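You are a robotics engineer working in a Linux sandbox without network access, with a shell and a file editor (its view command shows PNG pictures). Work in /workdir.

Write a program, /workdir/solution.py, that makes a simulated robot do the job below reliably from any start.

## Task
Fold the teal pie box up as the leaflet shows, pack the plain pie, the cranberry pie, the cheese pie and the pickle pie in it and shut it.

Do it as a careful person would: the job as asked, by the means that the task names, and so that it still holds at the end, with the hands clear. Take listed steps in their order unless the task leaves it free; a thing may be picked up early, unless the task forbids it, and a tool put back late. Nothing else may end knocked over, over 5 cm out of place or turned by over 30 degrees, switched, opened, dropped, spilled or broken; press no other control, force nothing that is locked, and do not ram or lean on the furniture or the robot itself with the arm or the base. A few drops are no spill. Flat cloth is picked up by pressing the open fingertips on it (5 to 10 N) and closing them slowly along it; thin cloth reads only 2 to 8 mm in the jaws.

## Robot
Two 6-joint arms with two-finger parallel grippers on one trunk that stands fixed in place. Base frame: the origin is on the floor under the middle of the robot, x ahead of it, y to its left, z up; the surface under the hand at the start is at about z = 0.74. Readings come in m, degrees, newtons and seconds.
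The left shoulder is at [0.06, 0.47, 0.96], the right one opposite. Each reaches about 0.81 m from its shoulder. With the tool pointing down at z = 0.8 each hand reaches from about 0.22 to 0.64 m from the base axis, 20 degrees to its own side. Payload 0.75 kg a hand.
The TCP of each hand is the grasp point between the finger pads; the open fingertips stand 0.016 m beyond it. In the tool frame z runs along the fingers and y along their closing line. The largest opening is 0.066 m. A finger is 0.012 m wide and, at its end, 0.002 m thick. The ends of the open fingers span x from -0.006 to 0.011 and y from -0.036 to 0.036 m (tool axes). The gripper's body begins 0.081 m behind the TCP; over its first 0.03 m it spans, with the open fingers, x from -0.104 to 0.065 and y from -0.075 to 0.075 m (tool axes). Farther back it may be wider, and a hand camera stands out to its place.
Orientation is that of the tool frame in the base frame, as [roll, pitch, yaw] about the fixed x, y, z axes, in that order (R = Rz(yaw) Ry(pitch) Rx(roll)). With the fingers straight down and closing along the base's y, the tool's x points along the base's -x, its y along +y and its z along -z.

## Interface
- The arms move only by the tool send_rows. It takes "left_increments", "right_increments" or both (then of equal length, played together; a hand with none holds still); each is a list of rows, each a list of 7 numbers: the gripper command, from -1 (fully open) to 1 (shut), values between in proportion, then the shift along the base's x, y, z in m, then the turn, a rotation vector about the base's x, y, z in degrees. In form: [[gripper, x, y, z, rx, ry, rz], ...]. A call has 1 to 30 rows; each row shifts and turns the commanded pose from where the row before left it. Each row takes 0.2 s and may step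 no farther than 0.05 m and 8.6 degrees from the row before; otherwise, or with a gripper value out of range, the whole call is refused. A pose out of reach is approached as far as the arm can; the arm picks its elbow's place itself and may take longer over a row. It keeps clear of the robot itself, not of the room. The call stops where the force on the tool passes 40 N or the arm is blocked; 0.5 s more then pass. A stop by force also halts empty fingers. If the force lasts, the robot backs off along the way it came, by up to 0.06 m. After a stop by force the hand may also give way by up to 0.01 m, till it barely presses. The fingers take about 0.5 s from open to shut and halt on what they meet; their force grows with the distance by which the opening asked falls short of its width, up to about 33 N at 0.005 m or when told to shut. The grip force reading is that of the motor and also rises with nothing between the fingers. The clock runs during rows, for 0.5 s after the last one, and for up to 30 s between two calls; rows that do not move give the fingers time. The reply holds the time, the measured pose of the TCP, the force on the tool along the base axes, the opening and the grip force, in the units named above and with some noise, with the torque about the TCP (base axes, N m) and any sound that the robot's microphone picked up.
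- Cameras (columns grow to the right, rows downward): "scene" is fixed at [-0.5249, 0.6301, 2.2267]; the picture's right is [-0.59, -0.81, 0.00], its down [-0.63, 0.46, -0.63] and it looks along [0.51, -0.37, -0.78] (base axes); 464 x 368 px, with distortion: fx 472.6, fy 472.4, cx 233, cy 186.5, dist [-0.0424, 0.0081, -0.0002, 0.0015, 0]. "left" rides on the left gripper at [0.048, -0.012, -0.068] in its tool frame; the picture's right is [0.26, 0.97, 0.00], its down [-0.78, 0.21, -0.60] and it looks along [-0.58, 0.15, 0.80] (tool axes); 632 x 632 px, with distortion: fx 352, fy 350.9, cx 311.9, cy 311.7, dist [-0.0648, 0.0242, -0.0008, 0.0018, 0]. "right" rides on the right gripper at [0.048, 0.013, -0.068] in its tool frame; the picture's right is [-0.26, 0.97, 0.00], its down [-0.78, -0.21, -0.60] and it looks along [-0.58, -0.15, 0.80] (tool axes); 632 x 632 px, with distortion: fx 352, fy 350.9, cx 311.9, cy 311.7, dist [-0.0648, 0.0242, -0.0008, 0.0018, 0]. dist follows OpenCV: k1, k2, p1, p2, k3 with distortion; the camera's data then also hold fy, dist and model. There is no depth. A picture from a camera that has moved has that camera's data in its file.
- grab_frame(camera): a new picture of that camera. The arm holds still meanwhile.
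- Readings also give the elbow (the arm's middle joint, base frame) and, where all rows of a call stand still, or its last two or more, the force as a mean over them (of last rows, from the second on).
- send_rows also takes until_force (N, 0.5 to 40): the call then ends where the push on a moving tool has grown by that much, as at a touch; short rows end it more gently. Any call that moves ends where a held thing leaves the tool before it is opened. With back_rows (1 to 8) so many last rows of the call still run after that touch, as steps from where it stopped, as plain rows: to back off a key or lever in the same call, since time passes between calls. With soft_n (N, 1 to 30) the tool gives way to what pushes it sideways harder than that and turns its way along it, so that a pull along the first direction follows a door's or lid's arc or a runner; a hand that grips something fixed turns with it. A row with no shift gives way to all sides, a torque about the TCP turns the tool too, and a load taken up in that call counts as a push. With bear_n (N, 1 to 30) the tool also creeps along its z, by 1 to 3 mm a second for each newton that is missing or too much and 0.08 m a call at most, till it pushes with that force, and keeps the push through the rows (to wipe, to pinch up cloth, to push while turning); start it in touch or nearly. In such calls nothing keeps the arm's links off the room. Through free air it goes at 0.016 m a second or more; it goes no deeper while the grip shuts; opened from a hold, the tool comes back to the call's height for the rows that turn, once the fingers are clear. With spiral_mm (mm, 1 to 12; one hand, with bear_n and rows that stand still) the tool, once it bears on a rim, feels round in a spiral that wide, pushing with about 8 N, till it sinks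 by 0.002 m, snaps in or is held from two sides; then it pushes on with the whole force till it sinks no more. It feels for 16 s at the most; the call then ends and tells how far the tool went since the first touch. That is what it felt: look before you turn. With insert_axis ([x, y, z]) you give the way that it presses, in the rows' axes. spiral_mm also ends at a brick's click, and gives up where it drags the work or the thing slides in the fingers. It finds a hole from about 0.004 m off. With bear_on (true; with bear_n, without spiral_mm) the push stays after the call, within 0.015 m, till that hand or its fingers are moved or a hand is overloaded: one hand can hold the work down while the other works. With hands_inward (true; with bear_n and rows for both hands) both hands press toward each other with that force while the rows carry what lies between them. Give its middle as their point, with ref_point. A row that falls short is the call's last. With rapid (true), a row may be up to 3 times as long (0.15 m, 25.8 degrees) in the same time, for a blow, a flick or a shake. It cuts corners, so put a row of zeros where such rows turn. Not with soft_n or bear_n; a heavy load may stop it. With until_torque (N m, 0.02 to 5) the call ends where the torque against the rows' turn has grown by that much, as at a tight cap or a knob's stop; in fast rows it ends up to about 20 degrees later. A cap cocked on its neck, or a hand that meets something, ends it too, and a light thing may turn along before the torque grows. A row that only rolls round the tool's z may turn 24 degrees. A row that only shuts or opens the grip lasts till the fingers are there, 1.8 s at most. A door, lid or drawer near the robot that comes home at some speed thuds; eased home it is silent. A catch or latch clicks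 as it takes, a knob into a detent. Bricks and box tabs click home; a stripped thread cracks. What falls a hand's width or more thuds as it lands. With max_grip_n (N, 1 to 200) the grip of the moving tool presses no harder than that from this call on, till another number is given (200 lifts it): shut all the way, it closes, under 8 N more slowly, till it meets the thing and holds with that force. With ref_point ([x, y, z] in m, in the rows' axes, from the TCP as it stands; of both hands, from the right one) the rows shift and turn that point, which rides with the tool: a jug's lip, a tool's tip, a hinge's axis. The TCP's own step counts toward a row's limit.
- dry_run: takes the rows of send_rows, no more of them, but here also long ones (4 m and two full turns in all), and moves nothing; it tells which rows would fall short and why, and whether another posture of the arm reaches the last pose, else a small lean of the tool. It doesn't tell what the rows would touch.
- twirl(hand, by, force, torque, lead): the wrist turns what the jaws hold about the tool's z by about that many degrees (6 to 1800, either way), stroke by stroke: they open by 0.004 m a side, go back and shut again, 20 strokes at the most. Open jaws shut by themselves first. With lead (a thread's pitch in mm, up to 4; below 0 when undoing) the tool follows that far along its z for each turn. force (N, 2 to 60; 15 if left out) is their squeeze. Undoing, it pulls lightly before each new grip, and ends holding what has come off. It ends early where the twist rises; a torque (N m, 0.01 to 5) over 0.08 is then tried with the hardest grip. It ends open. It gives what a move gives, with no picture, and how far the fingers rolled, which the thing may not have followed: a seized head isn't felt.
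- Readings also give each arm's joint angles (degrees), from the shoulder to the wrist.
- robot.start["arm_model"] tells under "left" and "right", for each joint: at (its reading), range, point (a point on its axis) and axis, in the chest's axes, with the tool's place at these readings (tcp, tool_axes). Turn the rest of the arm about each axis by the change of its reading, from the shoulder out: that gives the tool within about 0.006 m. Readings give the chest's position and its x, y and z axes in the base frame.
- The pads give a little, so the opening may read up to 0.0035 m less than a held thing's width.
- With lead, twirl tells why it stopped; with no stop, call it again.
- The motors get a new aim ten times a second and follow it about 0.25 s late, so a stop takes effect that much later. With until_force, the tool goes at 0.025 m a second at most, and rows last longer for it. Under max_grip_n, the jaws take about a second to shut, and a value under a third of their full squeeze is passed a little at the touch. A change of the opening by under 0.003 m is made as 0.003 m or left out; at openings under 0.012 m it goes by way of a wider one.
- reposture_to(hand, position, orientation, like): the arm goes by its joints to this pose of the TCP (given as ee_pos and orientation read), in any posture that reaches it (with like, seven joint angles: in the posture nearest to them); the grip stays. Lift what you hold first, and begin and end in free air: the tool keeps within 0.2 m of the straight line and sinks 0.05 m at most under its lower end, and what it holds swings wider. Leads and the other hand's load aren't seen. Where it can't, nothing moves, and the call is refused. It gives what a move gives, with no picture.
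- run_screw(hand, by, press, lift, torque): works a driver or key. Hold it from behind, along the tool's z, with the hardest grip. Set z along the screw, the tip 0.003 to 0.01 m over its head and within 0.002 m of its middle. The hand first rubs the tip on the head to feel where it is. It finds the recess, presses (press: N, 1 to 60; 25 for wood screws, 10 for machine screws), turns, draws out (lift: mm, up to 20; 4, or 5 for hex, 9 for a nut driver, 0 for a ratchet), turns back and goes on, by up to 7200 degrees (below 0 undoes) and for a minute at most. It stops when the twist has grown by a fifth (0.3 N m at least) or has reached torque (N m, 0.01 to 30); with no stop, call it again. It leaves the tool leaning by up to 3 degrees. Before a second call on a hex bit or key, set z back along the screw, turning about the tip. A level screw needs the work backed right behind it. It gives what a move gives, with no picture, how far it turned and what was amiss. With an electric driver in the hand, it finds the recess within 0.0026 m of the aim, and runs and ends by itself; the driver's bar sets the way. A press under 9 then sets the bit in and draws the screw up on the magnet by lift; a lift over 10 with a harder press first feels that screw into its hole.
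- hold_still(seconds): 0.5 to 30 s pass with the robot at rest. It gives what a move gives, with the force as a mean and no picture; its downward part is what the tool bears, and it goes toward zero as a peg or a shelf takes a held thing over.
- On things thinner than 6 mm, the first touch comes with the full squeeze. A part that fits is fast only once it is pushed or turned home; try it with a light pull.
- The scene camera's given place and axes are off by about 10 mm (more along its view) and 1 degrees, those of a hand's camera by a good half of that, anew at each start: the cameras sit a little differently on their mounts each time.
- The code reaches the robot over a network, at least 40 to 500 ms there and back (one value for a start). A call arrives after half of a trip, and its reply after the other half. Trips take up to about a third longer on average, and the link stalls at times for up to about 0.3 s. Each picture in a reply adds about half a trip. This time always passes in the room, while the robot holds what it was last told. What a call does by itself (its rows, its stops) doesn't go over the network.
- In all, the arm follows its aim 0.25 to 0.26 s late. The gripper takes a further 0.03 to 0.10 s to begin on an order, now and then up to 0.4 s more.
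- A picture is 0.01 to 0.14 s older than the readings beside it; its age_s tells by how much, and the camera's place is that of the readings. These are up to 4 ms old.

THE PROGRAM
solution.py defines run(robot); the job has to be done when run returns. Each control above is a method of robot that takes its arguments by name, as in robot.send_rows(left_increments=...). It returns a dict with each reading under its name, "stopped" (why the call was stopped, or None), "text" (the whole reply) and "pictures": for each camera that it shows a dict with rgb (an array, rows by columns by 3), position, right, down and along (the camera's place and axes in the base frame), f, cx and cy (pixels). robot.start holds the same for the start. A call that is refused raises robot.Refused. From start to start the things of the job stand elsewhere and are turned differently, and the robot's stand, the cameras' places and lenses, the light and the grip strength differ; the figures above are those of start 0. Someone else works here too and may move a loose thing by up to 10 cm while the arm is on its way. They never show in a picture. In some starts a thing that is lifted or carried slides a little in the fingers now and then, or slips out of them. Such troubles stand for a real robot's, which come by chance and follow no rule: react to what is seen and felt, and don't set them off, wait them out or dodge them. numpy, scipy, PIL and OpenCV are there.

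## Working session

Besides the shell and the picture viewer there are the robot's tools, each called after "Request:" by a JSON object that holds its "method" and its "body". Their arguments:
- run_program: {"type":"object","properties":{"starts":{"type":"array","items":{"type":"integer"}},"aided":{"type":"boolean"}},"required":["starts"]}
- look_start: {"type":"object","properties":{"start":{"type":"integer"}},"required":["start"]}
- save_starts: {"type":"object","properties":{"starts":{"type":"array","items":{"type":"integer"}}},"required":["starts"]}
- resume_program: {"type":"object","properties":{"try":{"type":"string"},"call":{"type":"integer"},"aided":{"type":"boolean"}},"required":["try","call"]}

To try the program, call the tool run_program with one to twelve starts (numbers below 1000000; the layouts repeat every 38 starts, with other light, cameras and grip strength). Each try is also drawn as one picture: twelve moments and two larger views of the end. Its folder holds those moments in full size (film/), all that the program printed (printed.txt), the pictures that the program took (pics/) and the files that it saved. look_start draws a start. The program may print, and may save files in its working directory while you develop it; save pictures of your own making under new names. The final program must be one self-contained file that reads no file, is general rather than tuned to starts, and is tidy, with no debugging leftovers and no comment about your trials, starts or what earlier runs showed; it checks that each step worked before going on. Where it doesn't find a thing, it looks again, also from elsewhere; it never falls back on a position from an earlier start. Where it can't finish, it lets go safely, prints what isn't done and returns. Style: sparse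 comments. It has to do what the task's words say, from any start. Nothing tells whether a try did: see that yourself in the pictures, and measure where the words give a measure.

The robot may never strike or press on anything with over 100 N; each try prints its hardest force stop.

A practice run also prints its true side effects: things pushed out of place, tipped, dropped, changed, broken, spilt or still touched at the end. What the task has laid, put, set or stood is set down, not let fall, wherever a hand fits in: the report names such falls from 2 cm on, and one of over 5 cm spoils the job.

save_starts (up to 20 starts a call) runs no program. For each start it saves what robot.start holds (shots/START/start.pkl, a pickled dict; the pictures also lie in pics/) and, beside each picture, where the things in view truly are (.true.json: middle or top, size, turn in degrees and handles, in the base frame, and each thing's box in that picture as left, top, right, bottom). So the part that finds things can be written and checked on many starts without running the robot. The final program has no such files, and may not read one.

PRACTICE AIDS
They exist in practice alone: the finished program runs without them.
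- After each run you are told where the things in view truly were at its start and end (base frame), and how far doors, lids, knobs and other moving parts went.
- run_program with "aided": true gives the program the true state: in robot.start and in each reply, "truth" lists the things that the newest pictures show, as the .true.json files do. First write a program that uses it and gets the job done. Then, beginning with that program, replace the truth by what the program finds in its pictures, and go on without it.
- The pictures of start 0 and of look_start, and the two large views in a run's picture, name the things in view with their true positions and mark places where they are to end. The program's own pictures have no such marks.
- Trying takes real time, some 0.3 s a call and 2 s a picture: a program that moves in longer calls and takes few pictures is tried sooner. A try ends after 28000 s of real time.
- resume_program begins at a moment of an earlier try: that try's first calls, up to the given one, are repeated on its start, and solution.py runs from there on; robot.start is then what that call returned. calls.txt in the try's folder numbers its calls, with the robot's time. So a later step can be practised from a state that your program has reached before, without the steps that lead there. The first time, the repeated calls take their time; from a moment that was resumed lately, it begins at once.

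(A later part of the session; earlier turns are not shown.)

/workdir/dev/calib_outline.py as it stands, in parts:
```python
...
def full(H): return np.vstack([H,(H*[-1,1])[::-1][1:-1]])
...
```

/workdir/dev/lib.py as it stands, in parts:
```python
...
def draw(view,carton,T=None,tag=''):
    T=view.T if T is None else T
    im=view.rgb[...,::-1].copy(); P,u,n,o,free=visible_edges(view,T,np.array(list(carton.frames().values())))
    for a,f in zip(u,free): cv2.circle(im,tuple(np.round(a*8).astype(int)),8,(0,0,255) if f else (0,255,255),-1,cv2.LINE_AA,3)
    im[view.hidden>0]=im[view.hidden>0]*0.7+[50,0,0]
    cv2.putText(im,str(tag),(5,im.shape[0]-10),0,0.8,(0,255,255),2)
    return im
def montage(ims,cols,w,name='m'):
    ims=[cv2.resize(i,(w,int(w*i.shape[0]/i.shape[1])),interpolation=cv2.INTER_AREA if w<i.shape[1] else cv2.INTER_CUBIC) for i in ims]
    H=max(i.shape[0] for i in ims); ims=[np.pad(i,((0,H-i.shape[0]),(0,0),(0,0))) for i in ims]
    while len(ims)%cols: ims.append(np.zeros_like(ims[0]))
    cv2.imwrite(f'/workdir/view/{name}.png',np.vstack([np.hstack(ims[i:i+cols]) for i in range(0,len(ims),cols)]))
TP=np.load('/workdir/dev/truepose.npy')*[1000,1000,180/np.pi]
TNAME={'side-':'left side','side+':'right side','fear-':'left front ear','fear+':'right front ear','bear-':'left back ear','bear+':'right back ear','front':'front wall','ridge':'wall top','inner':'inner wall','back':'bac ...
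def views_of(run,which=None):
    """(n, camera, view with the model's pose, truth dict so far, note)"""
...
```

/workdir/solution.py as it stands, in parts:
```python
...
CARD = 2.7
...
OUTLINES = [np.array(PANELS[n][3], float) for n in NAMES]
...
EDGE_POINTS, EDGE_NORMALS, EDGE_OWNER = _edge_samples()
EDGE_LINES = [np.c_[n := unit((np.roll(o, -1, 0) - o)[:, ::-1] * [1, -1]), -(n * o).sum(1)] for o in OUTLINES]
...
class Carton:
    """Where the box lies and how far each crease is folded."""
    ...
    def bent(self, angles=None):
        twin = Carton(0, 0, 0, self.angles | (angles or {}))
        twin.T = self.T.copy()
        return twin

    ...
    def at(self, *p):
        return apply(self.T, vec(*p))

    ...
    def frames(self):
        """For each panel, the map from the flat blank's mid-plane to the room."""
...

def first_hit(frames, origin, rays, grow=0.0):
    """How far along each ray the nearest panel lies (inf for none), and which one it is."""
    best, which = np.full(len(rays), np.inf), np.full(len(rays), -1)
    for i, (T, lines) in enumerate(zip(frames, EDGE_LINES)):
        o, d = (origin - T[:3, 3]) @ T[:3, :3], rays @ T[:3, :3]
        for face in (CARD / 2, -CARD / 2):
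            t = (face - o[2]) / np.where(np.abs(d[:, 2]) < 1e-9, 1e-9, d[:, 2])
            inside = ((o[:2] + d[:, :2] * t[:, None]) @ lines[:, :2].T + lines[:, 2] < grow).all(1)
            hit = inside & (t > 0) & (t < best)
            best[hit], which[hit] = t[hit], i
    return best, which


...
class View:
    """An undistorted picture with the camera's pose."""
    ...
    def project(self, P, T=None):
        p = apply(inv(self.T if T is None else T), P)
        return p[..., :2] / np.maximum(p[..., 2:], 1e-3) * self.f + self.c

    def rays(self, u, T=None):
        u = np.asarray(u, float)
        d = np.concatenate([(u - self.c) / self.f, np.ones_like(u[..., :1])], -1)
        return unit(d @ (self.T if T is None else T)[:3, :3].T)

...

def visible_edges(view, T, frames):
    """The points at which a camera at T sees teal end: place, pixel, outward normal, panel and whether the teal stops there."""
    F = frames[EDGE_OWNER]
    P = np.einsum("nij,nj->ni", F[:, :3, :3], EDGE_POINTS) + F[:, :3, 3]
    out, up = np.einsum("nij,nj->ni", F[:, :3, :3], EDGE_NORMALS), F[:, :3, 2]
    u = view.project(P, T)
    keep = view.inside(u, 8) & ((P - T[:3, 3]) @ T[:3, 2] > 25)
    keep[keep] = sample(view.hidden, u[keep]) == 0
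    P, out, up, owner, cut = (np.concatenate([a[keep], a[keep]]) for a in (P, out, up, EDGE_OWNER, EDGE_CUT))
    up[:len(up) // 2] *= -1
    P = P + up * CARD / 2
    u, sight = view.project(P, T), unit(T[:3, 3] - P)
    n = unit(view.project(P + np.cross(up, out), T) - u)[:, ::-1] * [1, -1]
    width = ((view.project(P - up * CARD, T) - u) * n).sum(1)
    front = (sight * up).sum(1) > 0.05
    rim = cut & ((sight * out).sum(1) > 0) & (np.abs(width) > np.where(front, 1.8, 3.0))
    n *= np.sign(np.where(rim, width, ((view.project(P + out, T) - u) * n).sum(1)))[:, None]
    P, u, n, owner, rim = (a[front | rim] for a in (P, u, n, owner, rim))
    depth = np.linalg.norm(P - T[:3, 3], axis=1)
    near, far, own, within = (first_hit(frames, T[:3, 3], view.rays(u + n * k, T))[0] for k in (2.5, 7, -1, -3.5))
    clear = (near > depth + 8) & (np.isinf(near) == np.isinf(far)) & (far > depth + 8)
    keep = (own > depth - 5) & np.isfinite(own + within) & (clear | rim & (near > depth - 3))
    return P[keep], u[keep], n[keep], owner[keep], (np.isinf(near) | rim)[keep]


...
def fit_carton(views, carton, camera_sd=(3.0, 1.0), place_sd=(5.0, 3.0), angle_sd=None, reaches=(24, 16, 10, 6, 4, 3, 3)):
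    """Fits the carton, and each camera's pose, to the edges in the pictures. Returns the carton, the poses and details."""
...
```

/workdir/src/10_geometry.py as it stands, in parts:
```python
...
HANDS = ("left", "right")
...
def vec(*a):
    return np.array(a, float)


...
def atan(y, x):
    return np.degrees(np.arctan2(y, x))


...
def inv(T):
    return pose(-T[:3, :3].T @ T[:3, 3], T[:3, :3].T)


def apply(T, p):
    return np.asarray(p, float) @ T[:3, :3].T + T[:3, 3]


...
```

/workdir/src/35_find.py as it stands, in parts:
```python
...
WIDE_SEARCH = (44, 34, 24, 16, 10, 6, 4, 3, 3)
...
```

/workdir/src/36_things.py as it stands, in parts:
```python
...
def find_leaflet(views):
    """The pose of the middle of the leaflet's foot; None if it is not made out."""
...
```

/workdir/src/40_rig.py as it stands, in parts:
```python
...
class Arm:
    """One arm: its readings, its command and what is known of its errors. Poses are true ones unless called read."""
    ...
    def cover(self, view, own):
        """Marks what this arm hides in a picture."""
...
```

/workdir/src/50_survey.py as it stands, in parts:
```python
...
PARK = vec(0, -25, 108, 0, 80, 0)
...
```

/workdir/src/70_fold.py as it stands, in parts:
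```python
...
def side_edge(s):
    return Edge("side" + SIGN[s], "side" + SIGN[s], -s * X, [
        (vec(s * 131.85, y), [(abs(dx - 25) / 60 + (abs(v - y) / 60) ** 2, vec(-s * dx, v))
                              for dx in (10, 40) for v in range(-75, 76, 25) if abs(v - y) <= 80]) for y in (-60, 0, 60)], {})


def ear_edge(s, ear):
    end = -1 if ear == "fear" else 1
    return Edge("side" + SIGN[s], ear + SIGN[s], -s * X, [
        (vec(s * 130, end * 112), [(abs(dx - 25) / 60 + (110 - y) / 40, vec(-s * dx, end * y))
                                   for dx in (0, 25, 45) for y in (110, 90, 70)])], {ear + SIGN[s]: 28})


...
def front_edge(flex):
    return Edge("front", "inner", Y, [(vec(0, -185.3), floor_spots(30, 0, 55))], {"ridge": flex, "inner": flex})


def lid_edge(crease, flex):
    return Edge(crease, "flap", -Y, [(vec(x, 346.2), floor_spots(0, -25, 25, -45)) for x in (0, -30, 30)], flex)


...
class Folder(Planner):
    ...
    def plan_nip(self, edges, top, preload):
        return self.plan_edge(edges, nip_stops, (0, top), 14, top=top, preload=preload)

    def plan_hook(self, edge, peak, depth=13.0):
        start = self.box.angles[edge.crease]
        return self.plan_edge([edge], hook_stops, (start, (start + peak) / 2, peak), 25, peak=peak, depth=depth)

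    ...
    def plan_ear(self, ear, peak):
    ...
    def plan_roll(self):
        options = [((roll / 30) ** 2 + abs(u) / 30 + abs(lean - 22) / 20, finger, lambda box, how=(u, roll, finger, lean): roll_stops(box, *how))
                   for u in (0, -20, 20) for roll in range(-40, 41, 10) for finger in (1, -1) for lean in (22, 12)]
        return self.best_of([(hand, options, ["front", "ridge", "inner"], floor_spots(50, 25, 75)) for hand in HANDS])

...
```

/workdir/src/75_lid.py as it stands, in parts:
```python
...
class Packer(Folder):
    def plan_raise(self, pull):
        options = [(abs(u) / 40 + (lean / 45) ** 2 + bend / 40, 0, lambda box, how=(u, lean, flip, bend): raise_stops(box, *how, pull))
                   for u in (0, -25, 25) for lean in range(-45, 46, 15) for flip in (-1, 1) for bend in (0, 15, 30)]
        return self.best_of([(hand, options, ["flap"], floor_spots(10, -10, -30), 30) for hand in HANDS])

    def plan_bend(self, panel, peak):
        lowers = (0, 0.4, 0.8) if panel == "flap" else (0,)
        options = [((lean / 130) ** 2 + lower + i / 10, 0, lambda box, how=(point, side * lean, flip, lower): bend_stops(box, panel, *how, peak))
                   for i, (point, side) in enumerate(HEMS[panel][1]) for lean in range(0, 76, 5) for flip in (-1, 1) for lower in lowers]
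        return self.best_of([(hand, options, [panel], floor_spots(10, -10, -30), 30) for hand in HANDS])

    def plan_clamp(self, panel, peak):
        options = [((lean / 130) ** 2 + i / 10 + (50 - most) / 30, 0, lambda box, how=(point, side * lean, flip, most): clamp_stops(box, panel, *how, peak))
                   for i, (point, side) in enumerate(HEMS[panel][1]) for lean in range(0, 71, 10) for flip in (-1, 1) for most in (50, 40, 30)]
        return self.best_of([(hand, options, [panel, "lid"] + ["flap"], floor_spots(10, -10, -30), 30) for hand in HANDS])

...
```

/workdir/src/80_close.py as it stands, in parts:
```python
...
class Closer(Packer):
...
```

```bash
cd /workdir && cat > /tmp/lay2.py <<'E'
exec(open('/workdir/dev/lib.py').read())
lay=pickle.load(open('/workdir/dev/layouts.pkl','rb')); out={}
for s in range(38):
    st=pickle.load(open(f'/workdir/shots/{s}/start.pkl','rb'))
    v=View(st['pictures']['scene'])
    for h in HANDS: Arm(h,st).cover(v,False)
    b=Carton(*TP[s])
    _,(T,),info=fit_carton([v],b,(12.0,1.2),(0.01,0.01),reaches=(16,10,6,4,3,3)); v.T=T
    L=find_leaflet([v])
    f=None if L is None else (L[0,3],L[1,3],atan(L[1,0],L[0,0]))
    pts=np.vstack([b.at(*p,0)[None] for o in OUTLINES for p in o])
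    gap=None if L is None else -apply(inv(L),pts)[:,0].max()
    print(s,np.round(TP[s]).astype(int),'leaf',None if f is None else np.round(f).astype(int),'gap',None if gap is None else round(gap),'minx',round(pts[:,0].min()),info['hits'])
    out[s]=(TP[s],f,lay[s][2])
pickle.dump(out,open('/workdir/dev/layouts.pkl','wb'))
E
python3 /tmp/lay2.py
```

```text
0 [440 121  34] leaf [678 101  19] gap 61 minx 180 297
1 [443 139   9] leaf [744   5  -3] gap 154 minx 282 356
2 [469  39   8] leaf [642 144   8] gap 53 minx 310 284
3 [469  91 -16] leaf [706 -32 -17] gap 129 minx 310 417
4 [390 180 -23] leaf [644  70   6] gap -4 minx 221 437
5 [388 124 -15] leaf [592  35   7] gap -23 minx 231 295
6 [478  69 -24] leaf [748  85  -4] gap 55 minx 308 313
7 [350  91 -20] leaf [522 160 -12] gap 0 minx 185 439
8 [274  69  31] leaf [525  80  14] gap 85 minx 22 54
9 [398 137  20] leaf [618  26   8] gap 47 minx 186 299
10 [394 150  37] leaf [638  74   1] gap 60 minx 125 341
11 [320 141  11] leaf [570 146   6] gap 109 minx 148 214
12 [431  66   9] leaf [698 142 -14] gap 70 minx 268 325
13 [326 171 -14] leaf [624 -32  -7] gap 169 minx 169 436
14 [433 189  14] leaf [585 246   2] gap 1 minx 250 266
15 [429  93 -25] leaf [657  51  -8] gap 36 minx 259 387
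16 [362 138 -20] leaf [590 107   4] gap -3 minx 197 301
17 [479 143   9] leaf [688 164 -12] gap 33 minx 316 474
18 [411  76  -2] leaf [618 118  15] gap 13 minx 276 251
19 [414 127   4] leaf [672 140 -13] gap 87 minx 274 490
20 [405  61  -8] leaf [628 -44   7] gap 20 minx 260 337
21 [445 159   9] leaf [629 188  -6] gap 22 minx 280 441
22 [368 179 159] leaf [544 153   9] gap -7 minx 152 241
23 [359 158  16] leaf [619  26  10] gap 90 minx 165 299
24 [323 184  -7] leaf [530 212 -10] gap 62 minx 179 437
25 [ 403  220 -159] leaf [632 104  12] gap 38 minx 237 244
26 [387 136 164] leaf [586  76  15] gap 0 minx 191 300
27 [365  60 -12] leaf [582 128 -10] gap 67 minx 213 469
28 [325 228  -5] leaf [648  52  -7] gap 208 minx 183 404
29 [406 131  27] leaf [652 183 -20] gap 22 minx 167 484
30 [371   1 -29] leaf [699   2  10] gap 49 minx 195 251
31 [501 212  13] leaf [722  36  -4] gap 71 minx 319 490
32 [290  67   1] leaf [526  76   7] gap 88 minx 156 122
33 [369 134 -17] leaf [581  23 -10] gap 77 minx 208 461
34 [321 171  25] leaf None gap None minx 92 286
35 [374 159  24] leaf [612 153   4] gap 71 minx 146 130
36 [440 125  28] leaf [698  12 -12] gap 90 minx 199 383
37 [456  35  -4] leaf [620  50 -13] gap 8 minx 318 341
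```

```bash
cd /workdir && cat > dev/feas.py <<'E'
exec(open('/workdir/dev/lib.py').read())
import time,itertools
class R: start=pickle.load(open(f'/workdir/shots/27/start.pkl','rb')); Refused=Exception
c=Closer(R())
for h in HANDS: c[h].aimed=PARK.copy()
S={'side+':88,'side-':88}; FE=S|{'fear+':76,'fear-':76}; FR=FE|{'front':89,'ridge':80,'inner':98,'fear+':88,'fear-':88}; BE=FR|{'bear+':77,'bear-':77}; UP=BE|{'back':44,'lid':17}
STEPS={
 'nip-':({},lambda:c.plan_nip([ear_edge(-1,e) for e in ('fear','bear')],42,12)),
 'nip+':({},lambda:c.plan_nip([ear_edge(1,e) for e in ('fear','bear')],42,12)),
 'hook-':({'side-':6},lambda:c.plan_hook(side_edge(-1),147)),
 'hook+':({'side+':6},lambda:c.plan_hook(side_edge(1),147)),
 'hook-2':({'side-':6,'side+':88},lambda:c.plan_hook(side_edge(-1),147)),
 'hook+2':({'side+':6,'side-':88},lambda:c.plan_hook(side_edge(1),147)),
 'fear-':(S,lambda:c.plan_ear('fear-',134)),
 'fear+':(S|{'fear-':76},lambda:c.plan_ear('fear+',134)),
 'fnip':(FE,lambda:c.plan_nip([front_edge(26)],20,7)),
 'fhook':(FE|{'front':4,'ridge':8,'inner':2},lambda:c.plan_hook(front_edge(7),90)),
 'roll':(FE|{'front':48,'ridge':17,'inner':2},lambda:c.plan_roll()),
 'bear-':(FR,lambda:c.plan_ear('bear-',134)),
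 'bear+':(FR|{'bear-':76},lambda:c.plan_ear('bear+',134)),
 'lnip':(BE,lambda:c.plan_nip([lid_edge('lid',{'back':11,'flap':5})],30,8)),
 'raise':(BE|{'lid':10},lambda:c.plan_raise(7)),
 'bw-':(UP,lambda:c.plan_bend('wing-',124)),
 'bw+':(UP,lambda:c.plan_bend('wing+',124)),
 'cw-':(UP|{'wing-':70,'wing+':70},lambda:c.plan_clamp('wing-',162)),
 'cw+':(UP|{'wing-':70,'wing+':70},lambda:c.plan_clamp('wing+',162)),
 'flap':(UP|{'wing-':95,'wing+':95},lambda:c.plan_bend('flap',106)),
}
if __name__=='__main__':
  part=int(sys.argv[1]); out={}
  for name in list(STEPS)[part::2]:
    ang,f=STEPS[name]; t=time.time()
    for x,y,yaw in itertools.product((300,340,380,420,460),(-20,40,100,160),(-25,0,25)):
        c.box=Carton(x,y,yaw,ang); p=f(); out[name,x,y,yaw]=None if p is None else (p.cost,p.hand)
    print(name,round((time.time()-t)/60,2),flush=True); pickle.dump(out,open(f'/tmp/feas{part}.pkl','wb'))
E
for p in 0 1; do OMP_NUM_THREADS=1 OPENBLAS_NUM_THREADS=1 nohup python3 dev/feas.py $p > /tmp/feas$p.txt 2>&1 & done; sleep 240; cat /tmp/feas?.txt
```

```text
nip- 0.96
nip+ 1.11
```

```bash
cd /workdir && cat > dev/showfeas.py <<'E'
import pickle,glob,sys
out={}
for f in glob.glob('/tmp/feas?.pkl'): out|=pickle.load(open(f,'rb'))
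names=list(dict.fromkeys(k[0] for k in out))
for n in names:
    if len(sys.argv)>1 and n not in sys.argv[1:]: continue
    xs,ys,ws=(sorted({k[i] for k in out if k[0]==n}) for i in (1,2,3))
    print(n,' rows x',xs,'cols y',ys,'x yaw',ws)
    for x in xs:
        print('  ',' | '.join(' '.join('  - ' if (p:=out[n,x,y,w]) is None else f'{min(p[0],9.9):3.1f}{p[1][0]}' for w in ws) for y in ys))
E
sleep 500; cat /tmp/feas?.txt; python3 dev/showfeas.py
```

```text
nip- 0.96
hook- 3.42
hook-2 5.17
fear- 1.11
fnip 0.72
roll 1.91
nip+ 1.11
hook+ 4.19
hook+2 6.26
fear+ 0.95
fhook 0.72
bear- 1.16
nip-  rows x [300, 340, 380, 420, 460] cols y [-20, 40, 100, 160] x yaw [-25, 0, 25]
   2.3l   -  2.4r | 2.4l   -  2.6r | 3.6l   -  2.5r |   -    -  2.3r
   1.6l   -  1.9r | 2.3l   -  1.4r | 3.4l   -  1.2r |   -    -  1.0r
   1.3l 3.1l 1.8r | 2.5l 3.2r 1.2r | 2.8l 3.4r 1.1r | 2.8l 3.3l 1.0r
   1.2l 1.4r 1.4r | 1.5l 1.3l 1.3r | 1.9l 1.2r 1.2r | 2.0l 1.2r 1.1r
   1.1l 1.5r 1.0r | 1.0l 1.4l 1.2r | 1.1l 1.4l 1.3r | 1.3l 1.3r 1.3r
hook-  rows x [300, 340, 380, 420, 460] cols y [-20, 40, 100, 160] x yaw [-25, 0, 25]
     -    -    -  |   -    -    -  |   -    -    -  |   -    -    - 
   2.9l   -  3.0r | 3.0l   -  2.9r | 3.3l   -  3.0r | 4.1l   -  2.8r
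   2.0l   -  2.2r | 2.4l   -  1.8r | 2.6l   -  1.6r | 2.8l   -  1.8r
   1.4l 1.9l 1.5r | 1.6l 1.9l 1.3r | 2.0l 1.9r 1.4r | 2.3l 2.1r 1.6r
   1.4l 1.6r 1.3r | 1.4l 1.6l 1.5r | 1.6l 1.6r 1.6r | 2.1l 1.9r 2.4r
hook-2  rows x [300, 340, 380, 420, 460] cols y [-20, 40, 100, 160] x yaw [-25, 0, 25]
     -    -    -  |   -    -    -  |   -    -    -  |   -    -    - 
   3.3l   -  3.3r | 3.3l   -  3.3r | 3.5l   -  3.4r |   -    -  3.1r
   2.9l   -  2.8r | 2.7l   -  2.8r | 2.6l   -  2.5r | 3.3l   -  2.3r
   2.3r 2.9l 2.5l | 2.6l 2.9r 2.5r | 2.7l 2.5r 1.6r | 3.5l 2.6r 1.8r
   1.7l 2.0l 2.3r | 2.4r 2.1r 1.6r | 2.3r 1.9r 1.9r | 3.2r 2.1r 2.6r
fear-  rows x [300, 340, 380, 420, 460] cols y [-20, 40, 100, 160] x yaw [-25, 0, 25]
     -    -  1.3r |   -    -  1.1r |   -    -  1.0r |   -    -  1.1r
     -  1.7r 1.2r |   -  1.5r 1.0r |   -  1.5r 0.9r |   -  3.0r 1.2r
   1.9r 1.1r 1.1r | 2.1r 1.0r 1.0r |   -  1.0r 1.0r |   -  1.3r 1.4r
   1.1r 1.1r 1.1r | 1.0r 1.0r 1.0r | 1.3r 1.1r 1.2r | 1.8r 1.6r 1.7r
   1.1r 1.1r 1.0r | 1.1r 1.0r 1.0r | 1.3r 1.3r 1.3r | 2.1r 1.9r 2.2r
fnip  rows x [300, 340, 380, 420, 460] cols y [-20, 40, 100, 160] x yaw [-25, 0, 25]
   1.4r 1.0r 0.8r | 1.4r 1.0r 0.8r | 1.2r 1.0r 0.8r | 1.2r 0.8r 1.0r
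   1.4r 1.0r 0.9r | 1.3r 1.0r 0.8r | 1.1r 0.9r 0.9r | 1.0r 0.9r 1.1r
   1.3r 1.1r 0.9r | 1.1r 0.9r 0.9r | 1.0r 0.8r 1.1r | 0.9r 1.0r 1.2r
   1.2r 1.0r 1.0r | 1.1r 0.9r 1.1r | 1.0r 0.9r 1.2r | 0.9r 1.1r 1.5r
   1.2r 1.0r 1.2r | 1.1r 1.0r 1.2r | 0.9r 1.0r 1.5r | 1.1r 1.2r 1.8r
roll  rows x [300, 340, 380, 420, 460] cols y [-20, 40, 100, 160] x yaw [-25, 0, 25]
   1.5r 0.8r 0.6r | 1.3r 0.7r 0.6r | 1.2r 0.6r 0.7r | 1.3r 1.5r 1.4r
   1.1r 0.7r 0.6r | 1.0r 0.7r 0.6r | 1.0r 0.7r 1.0r |   -  1.7r 1.6r
   0.9r 0.7r 0.6r | 1.2r 0.6r 0.7r | 0.9r 0.8r 1.0r |   -    -  3.3r
   1.3r 0.6r 0.7r | 1.0r 0.7r 1.1r | 1.1r 1.1r 1.4r |   -    -    - 
   1.0r 0.7r 0.9r | 0.8r 1.0r 1.1r |   -  1.8r 2.6r |   -    -    - 
nip+  rows x [300, 340, 380, 420, 460] cols y [-20, 40, 100, 160] x yaw [-25, 0, 25]
   1.1r 1.3l 1.0l | 1.1r 1.3l 1.2l | 1.1r 1.7r 1.5l | 1.5r 1.5l 1.1l
   1.0r 1.4r 1.1l | 1.1r 1.5r 1.1l | 1.2r 2.5r 1.6l | 1.4r 1.7l 1.3l
   1.2r 1.8r 1.1l | 1.1r 1.9l 1.2l | 1.3r 2.8r 1.9l | 1.5r 2.4l 1.7l
   1.3r 2.7r 1.3l | 1.2r 2.9l 1.3l | 1.5r 3.9r 2.4l | 1.9r 3.4l 2.2l
   1.5r 3.9l 1.5l | 1.5r 4.2l 1.7l | 1.9r   -  3.0l | 2.4r 4.8l 3.3l
hook+  rows x [300, 340, 380, 420, 460] cols y [-20, 40, 100, 160] x yaw [-25, 0, 25]
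   1.4r 2.1r 1.5l | 1.6r 1.9l 1.3l | 1.6r 1.8l 1.2l | 2.0r 1.7l 1.3l
   1.3r 1.9r 1.4l | 1.4r 1.8l 1.3l | 1.7r 1.8l 1.3l | 2.1r 1.7l 1.4l
   1.4r 2.5r 1.5l | 1.6r 2.7l 1.4l | 1.9r 2.2l 1.5l | 2.7r 2.2l 1.6l
   1.6r 4.1r 1.8l | 1.9r 3.5l 1.6l | 2.5r 3.1l 1.7l | 4.1r 3.0l 1.9l
   2.0r   -  2.3l | 2.5r   -  2.0l | 3.8r 6.5l 2.2l |   -  6.5l 2.7l
hook+2  rows x [300, 340, 380, 420, 460] cols y [-20, 40, 100, 160] x yaw [-25, 0, 25]
   1.7r 2.1r 1.8l | 1.9r 2.0l 1.6l | 2.0r 1.9l 1.6l | 2.3r 2.1l 1.6l
   1.5r 2.5r 1.7l | 1.7r 2.4l 1.4l | 2.0r 2.3l 1.7l | 2.5r 2.4l 1.9l
   1.7r 2.8r 1.7l | 1.8r 3.0l 1.7l | 2.2r 2.8l 1.9l | 3.0r 3.1l 2.1l
   2.0r 4.5r 2.1l | 2.2r 4.0l 2.0l | 2.7r 4.0l 2.1l | 4.3r 4.3l 3.0l
   2.4r   -  2.6l | 2.9r   -  2.5l | 4.1r   -  2.6l |   -  9.5l   - 
fear+  rows x [300, 340, 380, 420, 460] cols y [-20, 40, 100, 160] x yaw [-25, 0, 25]
   0.9r 0.8r 1.0r | 0.8r 0.9r 1.2r | 1.0r 1.1r 2.2r | 1.2r 1.6r   - 
   0.9r 0.9r 1.3r | 0.9r 1.0r 1.8r | 1.0r 1.2r 2.6l | 1.3r 2.0r   - 
   0.9r 1.0r 1.6r | 1.0r 1.2r   -  | 1.1r 1.5r 4.7l | 1.6r 2.8r   - 
   1.0r 1.1r   -  | 1.0r 1.4r   -  | 1.3r 2.2r   -  | 1.9r   -    - 
   1.1r 1.5r   -  | 1.3r 2.0r   -  | 1.6r 3.7r   -  | 2.7r   -    - 
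fhook  rows x [300, 340, 380, 420, 460] cols y [-20, 40, 100, 160] x yaw [-25, 0, 25]
   1.3r 0.9r 0.7r | 1.3r 0.8r 0.7r | 1.3r 0.8r 0.8r | 1.3r 0.9r 0.9r
   1.1r 0.8r 0.7r | 1.1r 0.8r 0.7r | 1.1r 0.8r 0.8r | 1.1r 0.9r 1.0r
   1.1r 0.8r 0.8r | 1.0r 0.8r 0.8r | 1.0r 0.8r 0.9r | 1.1r 1.0r 1.2r
   1.1r 0.9r 0.9r | 1.1r 0.8r 0.9r | 1.0r 0.9r 1.0r | 1.2r 1.3r 1.3r
   1.1r 0.9r 1.0r | 1.0r 0.9r 1.1r | 1.2r 1.0r 1.2r | 1.5r 1.6r 1.8r
bear-  rows x [300, 340, 380, 420, 460] cols y [-20, 40, 100, 160] x yaw [-25, 0, 25]
   1.6l   -    -  | 1.6l   -    -  | 1.8l   -    -  | 2.1l   -    - 
   1.4l 2.0l   -  | 1.5l 2.2l   -  | 1.6l 2.7l   -  | 2.7l   -    - 
   1.2l 1.2l 5.0l | 1.4l 1.2l 4.1l | 1.5l 1.8l   -  |   -    -    - 
   1.1l 1.0l 1.2l | 1.2l 1.3l 2.3l | 1.6l 2.6l   -  |   -    -    - 
   1.1l 1.2l 1.5l | 1.2l 1.5l   -  | 3.1l   -    -  |   -    -    - 
```

```bash
cd /workdir && python3 - <<'E'
import re
s=open('src/30_vision.py').read()
s=s.replace('''def visible_edges(view, T, frames):
    """The points at which a camera at T sees teal end: place, pixel, outward normal, panel and whether the teal stops there."""
    F = frames[EDGE_OWNER]
    P = np.einsum("nij,nj->ni", F[:, :3, :3], EDGE_POINTS) + F[:, :3, 3]
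    out, up = np.einsum("nij,nj->ni", F[:, :3, :3], EDGE_NORMALS), F[:, :3, 2]
    u = view.project(P, T)
    keep = view.inside(u, 8) & ((P - T[:3, 3]) @ T[:3, 2] > 25)
''','''def visible_edges(view, T, frames, wanted=True):
    """The points at which a camera at T sees teal end: place, pixel, outward normal, panel and whether the teal stops there."""
    F = frames[EDGE_OWNER]
    P = np.einsum("nij,nj->ni", F[:, :3, :3], EDGE_POINTS) + F[:, :3, 3]
    out, up = np.einsum("nij,nj->ni", F[:, :3, :3], EDGE_NORMALS), F[:, :3, 2]
    u = view.project(P, T)
    keep = view.inside(u, 8) & ((P - T[:3, 3]) @ T[:3, 2] > 25) & wanted
''')
s=s.replace('''    near, far, own, within = (first_hit(frames, T[:3, 3], view.rays(u + n * k, T))[0] for k in (2.5, 7, -1, -3.5))
''','''    near, far, own, within = first_hit(frames, T[:3, 3], view.rays(np.vstack([u + n * k for k in (2.5, 7, -1, -3.5)]), T)).reshape(4, -1)
''')
open('src/30_vision.py','w').write(s)
s=open('src/20_carton.py').read()
i=s.index('def first_hit')
s=s[:i]+'''def first_hit(frames, origin, rays):
    """How far along each ray the nearest panel lies; inf for none."""
    best = np.full(len(rays), np.inf)
    for T, lines in zip(frames, EDGE_LINES):
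        o, d = (origin - T[:3, 3]) @ T[:3, :3], T[:3, :3].T @ rays.T
        t = (vec(CARD / 2, -CARD / 2)[:, None] - o[2]) / np.where(np.abs(d[2]) < 1e-9, 1e-9, d[2])
        inside = ((lines[:, :2] @ d[:2])[:, None] * t + (lines[:, :2] @ o[:2] + lines[:, 2])[:, None, None] < 0).all(0)
        best = np.minimum(best, np.where(inside & (t > 0), t, np.inf).min(0))
    return best
'''
open('src/20_carton.py','w').write(s)
E
grep -n "first_hit" src/*.py dev/*.py | cut -c1-120
cat > /tmp/t1.py <<'E'
exec(open('/workdir/dev/lib.py').read())
import time
D=[]
for r in (43,44,45,48,52,53,54):
    for n,h,v,truth,note in views_of(r):
        if h in HANDS and note['box'] is not None:
            b=Carton(0,0,0,note['box'][1]); b.T=note['box'][0]
            fresh={k:truth[nm]['now'] for k,nm in TNAME.items() if nm in truth}
            D.append((r,n,h,v,b.bent(fresh)))
print(len(D))
r,n,h,v,b=D[10]
t=time.time(); 
for _ in range(10): visible_edges(v,v.T,np.array(list(b.frames().values())))
print((time.time()-t)/10)
t=time.time(); fit_carton([v],b,reaches=WIDE_SEARCH); print(time.time()-t)
montage([draw(v,b,tag=f'{r}:{n}') for r,n,h,v,b in D[::max(len(D)//12,1)][:12]],4,400)
E
python3 /tmp/t1.py
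```

```text
src/20_carton.py:106:def first_hit(frames, origin, rays):
src/30_vision.py:73:    near, far, own, within = first_hit(frames, T[:3, 3], view.rays(np.vstack([u + n * k for k in (2.
179
0.004418063163757324
0.1064755916595459
```

View /workdir/view/m.png

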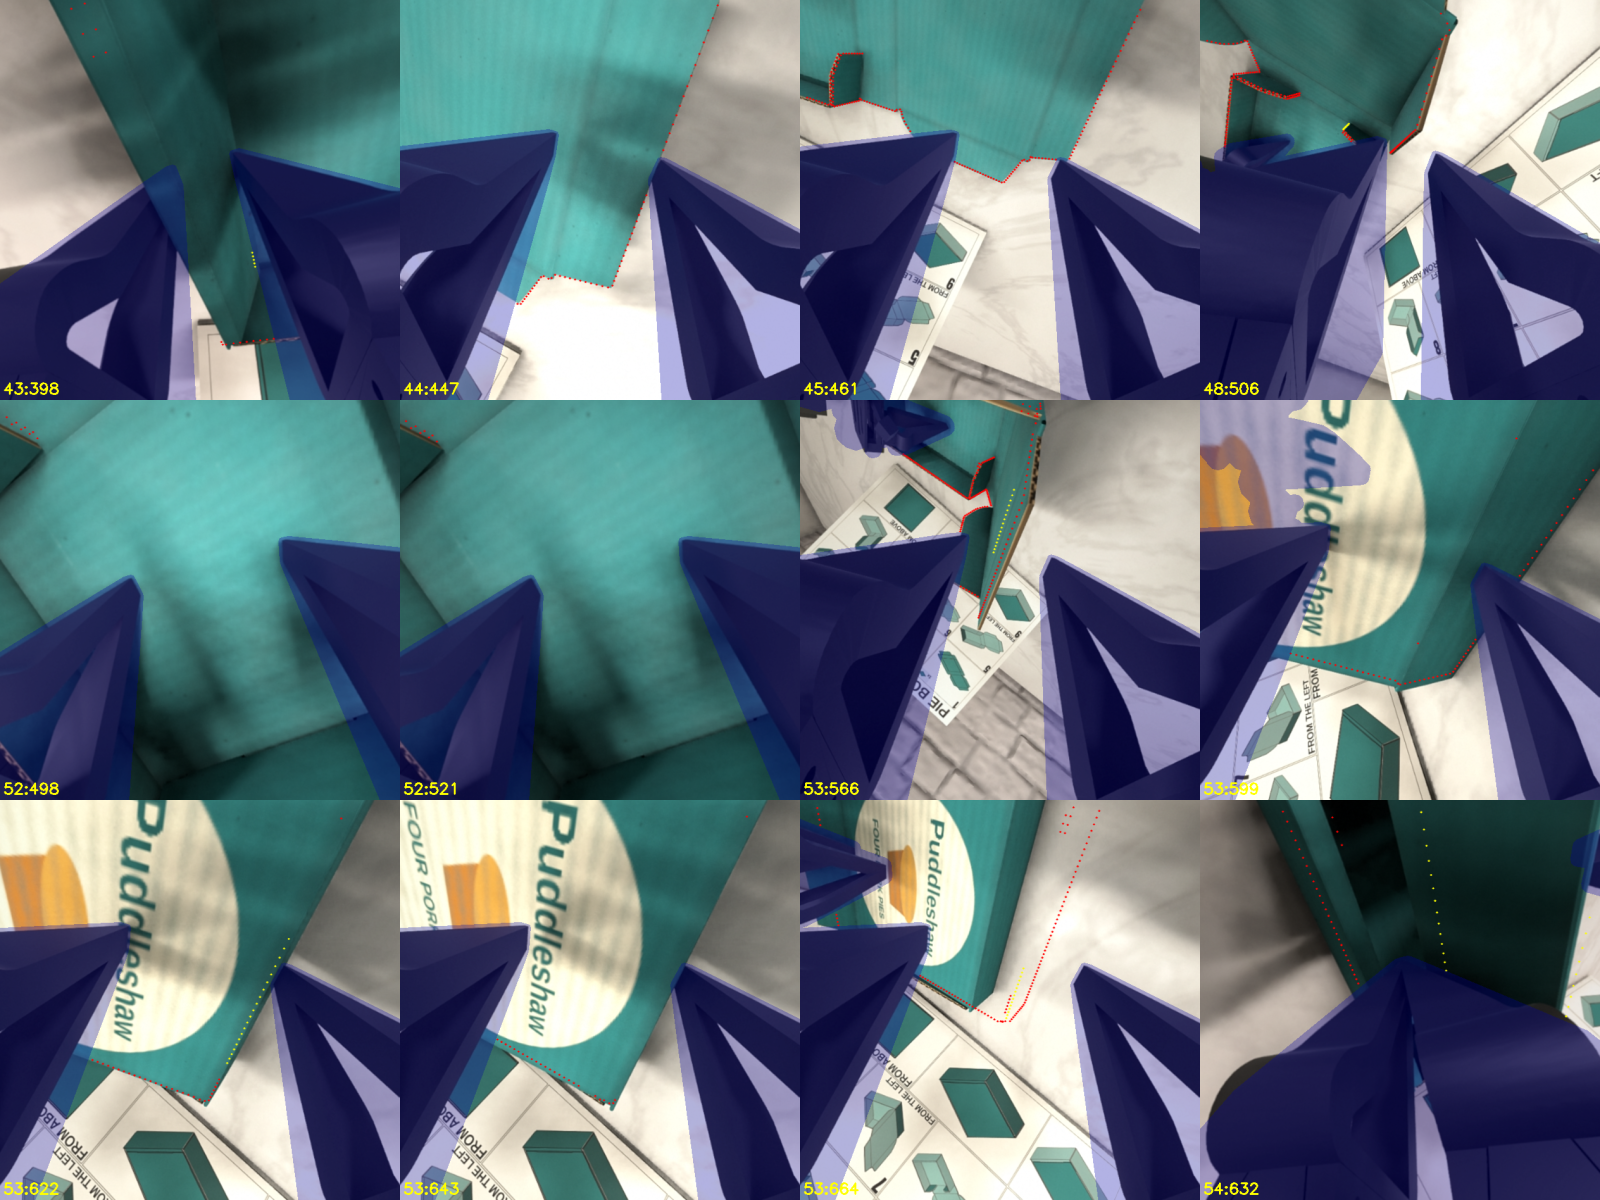

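```bash
cd /workdir && sleep 120; cat /tmp/feas?.txt | tr '\n' ' '; python3 dev/showfeas.py bear+ lnip raise bw- bw+ cw- cw+ flap
```

```text
nip- 0.96 hook- 3.42 hook-2 5.17 fear- 1.11 fnip 0.72 roll 1.91 bear+ 1.36 raise 1.96 bw+ 0.68 cw+ 0.5 nip+ 1.11 hook+ 4.19 hook+2 6.26 fear+ 0.95 fhook 0.72 bear- 1.16 lnip 2.15 bw- 0.79 cw- 0.57 bear+  rows x [300, 340, 380, 420, 460] cols y [-20, 40, 100, 160] x yaw [-25, 0, 25]
   1.3l 0.9l 0.9l | 1.0l 0.9l 1.0l | 1.1l 0.9l 1.1l | 2.1l 1.4l   - 
   1.7l 1.0l 1.0l | 1.2l 1.0l 1.0l | 1.4l 1.0l 1.2l | 2.6l   -    - 
   2.6l 1.1l 1.0l | 1.6l 1.0l 1.0l | 1.5l 1.2l 1.3l |   -    -    - 
     -  1.3l 1.1l | 3.1l 1.2l 1.1l | 2.0l 2.1l 1.8l |   -    -    - 
     -  1.9l 1.3l |   -  1.7l 1.2l |   -    -    -  |   -    -    - 
raise  rows x [300, 340, 380, 420, 460] cols y [-20, 40, 100, 160] x yaw [-25, 0, 25]
   1.3l 1.4l   -  | 1.2l 1.0l   -  | 1.0l 1.6l   -  | 2.3l 1.1l   - 
   1.2l 1.5l   -  | 1.2l 1.1l   -  | 1.1l 1.5l   -  |   -  1.7l   - 
   1.2l 1.6l   -  | 1.3l 1.2l 2.0l | 1.5l 1.7l 2.2l |   -    -    - 
   1.4l 2.1l   -  | 1.3l 1.6l 2.0l | 2.0l 1.6l   -  |   -    -    - 
   1.7l 3.4l   -  | 1.6l 1.9l 3.8l |   -    -    -  |   -    -    - 
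bw+  rows x [300, 340, 380, 420, 460] cols y [-20, 40, 100, 160] x yaw [-25, 0, 25]
     -  0.8l 0.7l |   -  0.9l 0.7l |   -  1.0l 0.9l | 2.3l 1.4l 1.8l
     -  1.0l 0.7l |   -  1.0l 0.8l |   -  1.1l 1.0l |   -  2.1l   - 
     -  1.6l 0.8l |   -  1.8l 0.8l |   -  1.7l 1.1l |   -    -    - 
     -    -  0.9l |   -    -  0.9l |   -  2.1l 1.5l |   -    -    - 
     -    -  1.1l |   -    -  1.1l |   -    -  1.9l |   -    -    - 
cw+  rows x [300, 340, 380, 420, 460] cols y [-20, 40, 100, 160] x yaw [-25, 0, 25]
     -  0.7l 0.5l | 1.0l 0.8l 0.6l | 1.1l 0.9l 0.7l | 3.1l 1.3l 1.7l
     -  0.7l 0.5l |   -  0.8l 0.6l | 1.7l 1.0l 0.9l | 2.0l 1.9l   - 
     -  0.8l 0.6l |   -  0.9l 0.7l |   -  1.2l 1.0l |   -    -    - 
     -  0.9l 0.6l |   -  1.1l 0.8l |   -  1.8l 1.4l |   -    -    - 
     -    -  0.7l |   -  1.4l 0.9l |   -    -  1.8l |   -    -    - 
lnip  rows x [300, 340, 380, 420, 460] cols y [-20, 40, 100, 160] x yaw [-25, 0, 25]
   0.6l 0.7l   -  | 0.6l 0.8l   -  | 0.7l 0.9l   -  | 0.9l 1.1l   - 
   0.6l 0.7l 1.1l | 0.7l 0.8l 1.1l | 0.8l 0.9l 1.3l | 1.5l 1.7l 2.7l
   0.6l 0.7l 1.0l | 0.7l 0.8l 1.1l | 0.9l 1.0l 1.3l |   -    -    - 
   0.8l 0.7l 1.0l | 0.8l 0.8l 1.1l | 1.1l 1.3l 1.5l |   -    -    - 
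   0.9l 0.7l 1.0l | 1.0l 0.9l 1.1l | 2.5l   -  1.7l |   -    -    - 
bw-  rows x [300, 340, 380, 420, 460] cols y [-20, 40, 100, 160] x yaw [-25, 0, 25]
   2.3l 0.7l 0.7l | 1.6l 0.8l 0.7l | 2.1l 1.1l 0.9l | 1.7l 1.8l 1.8l
   1.8l 0.7l 0.7l | 2.3l 0.8l 0.8l | 1.8l 1.2l 1.0l | 2.0l 2.5l   - 
   1.6l 0.8l 0.7l | 1.5l 0.9l 0.8l | 1.9l 1.4l 1.1l |   -    -    - 
   1.8l 0.9l 0.8l | 1.4l 1.1l 0.9l | 1.8l 1.8l 1.4l |   -    -    - 
   1.3l 1.3l 0.8l | 2.0l 1.2l 0.9l | 2.3l   -  1.8l |   -    -    - 
cw-  rows x [300, 340, 380, 420, 460] cols y [-20, 40, 100, 160] x yaw [-25, 0, 25]
   0.9l 1.6l 0.7l | 0.9l   -  0.8l | 0.8l 1.3l 1.1l | 1.1l 1.5l 2.6l
   0.8l   -  0.8l | 0.7l   -  0.8l | 0.9l 1.3l 1.1l | 1.4l 2.1l   - 
   0.8l   -  0.9l | 0.7l 1.8l 0.9l | 0.9l 1.4l 1.3l |   -    -    - 
   0.8l 2.2l 1.0l | 0.9l 1.4l 1.2l | 1.0l 1.8l 2.0l |   -    -    - 
   0.8l 1.4l 1.0l | 1.0l 1.4l 1.4l | 1.7l   -  2.8l |   -    -    - 
```

```bash
cd /workdir && python3 dev/showfeas.py flap; mkdir -p /tmp/old; mv /tmp/feas?.pkl /tmp/old/; sed -i 's/itertools.product((300,340,380,420,460),(-20,40,100,160),(-25,0,25))/itertools.product(*eval(sys.argv[2]))/' dev/feas.py; for p in 0 1; do OMP_NUM_THREADS=1 OPENBLAS_NUM_THREADS=1 nohup python3 dev/feas.py $p "((300,350,400),(-200,-140,-80),(-25,0,25))" > /tmp/feas$p.txt 2>&1 & done
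```

```text
(no output)
```

Request:
{"method": "look_start", "body": {"start": 22}}

```text
clock: 0.0
left_ee_pos: [0.286, -0.0248, 0.9816]
left_orientation: [179.1, -0.5, 179.7]
left_force: [0.4, -0.2, 0.8]
left_moment: [-0.03, -0.02, 0.0]
left_grip_width: 0.0661
left_finger_force: 0.1
left_joint angles: [65.4, 44.0, 0.0, 36.9, 0.1, 100.1, 65.1]
left_elbow: [0.165, 0.2411, 1.134]
right_ee_pos: [0.3578, -0.3483, 1.0326]
right_orientation: [-179.9, -0.7, -179.9]
right_force: [-0.1, 0.0, 0.1]
right_moment: [-0.04, 0.01, 0.0]
right_grip_width: 0.0661
right_finger_force: 0.1
right_joint angles: [22.1, -6.3, 0.0, 102.6, 0.2, 84.5, 22.0]
right_elbow: [0.0841, -0.4599, 1.265]
chest position: [-0.0001, -0.0001, 0.96]
chest axes: [[1.0, 0.0, 0.0], [0.0, 1.0, 0.0], [0.0, 0.0, 1.0]]
pictures: runs/056_start22/pics/000_scene.png, runs/056_start22/pics/000_right.png, runs/056_start22/pics/000_left.png
```

```bash
cd /workdir && cat > /tmp/t2.py <<'E'
exec(open('/workdir/dev/lib.py').read())
ims=[cv2.imread(f'/workdir/shots/{s}/pics/000_scene.png') for s in (22,25,26,8,34,24)]
montage(ims,3,560)
E
python3 /tmp/t2.py
```

```text
(no output)
```

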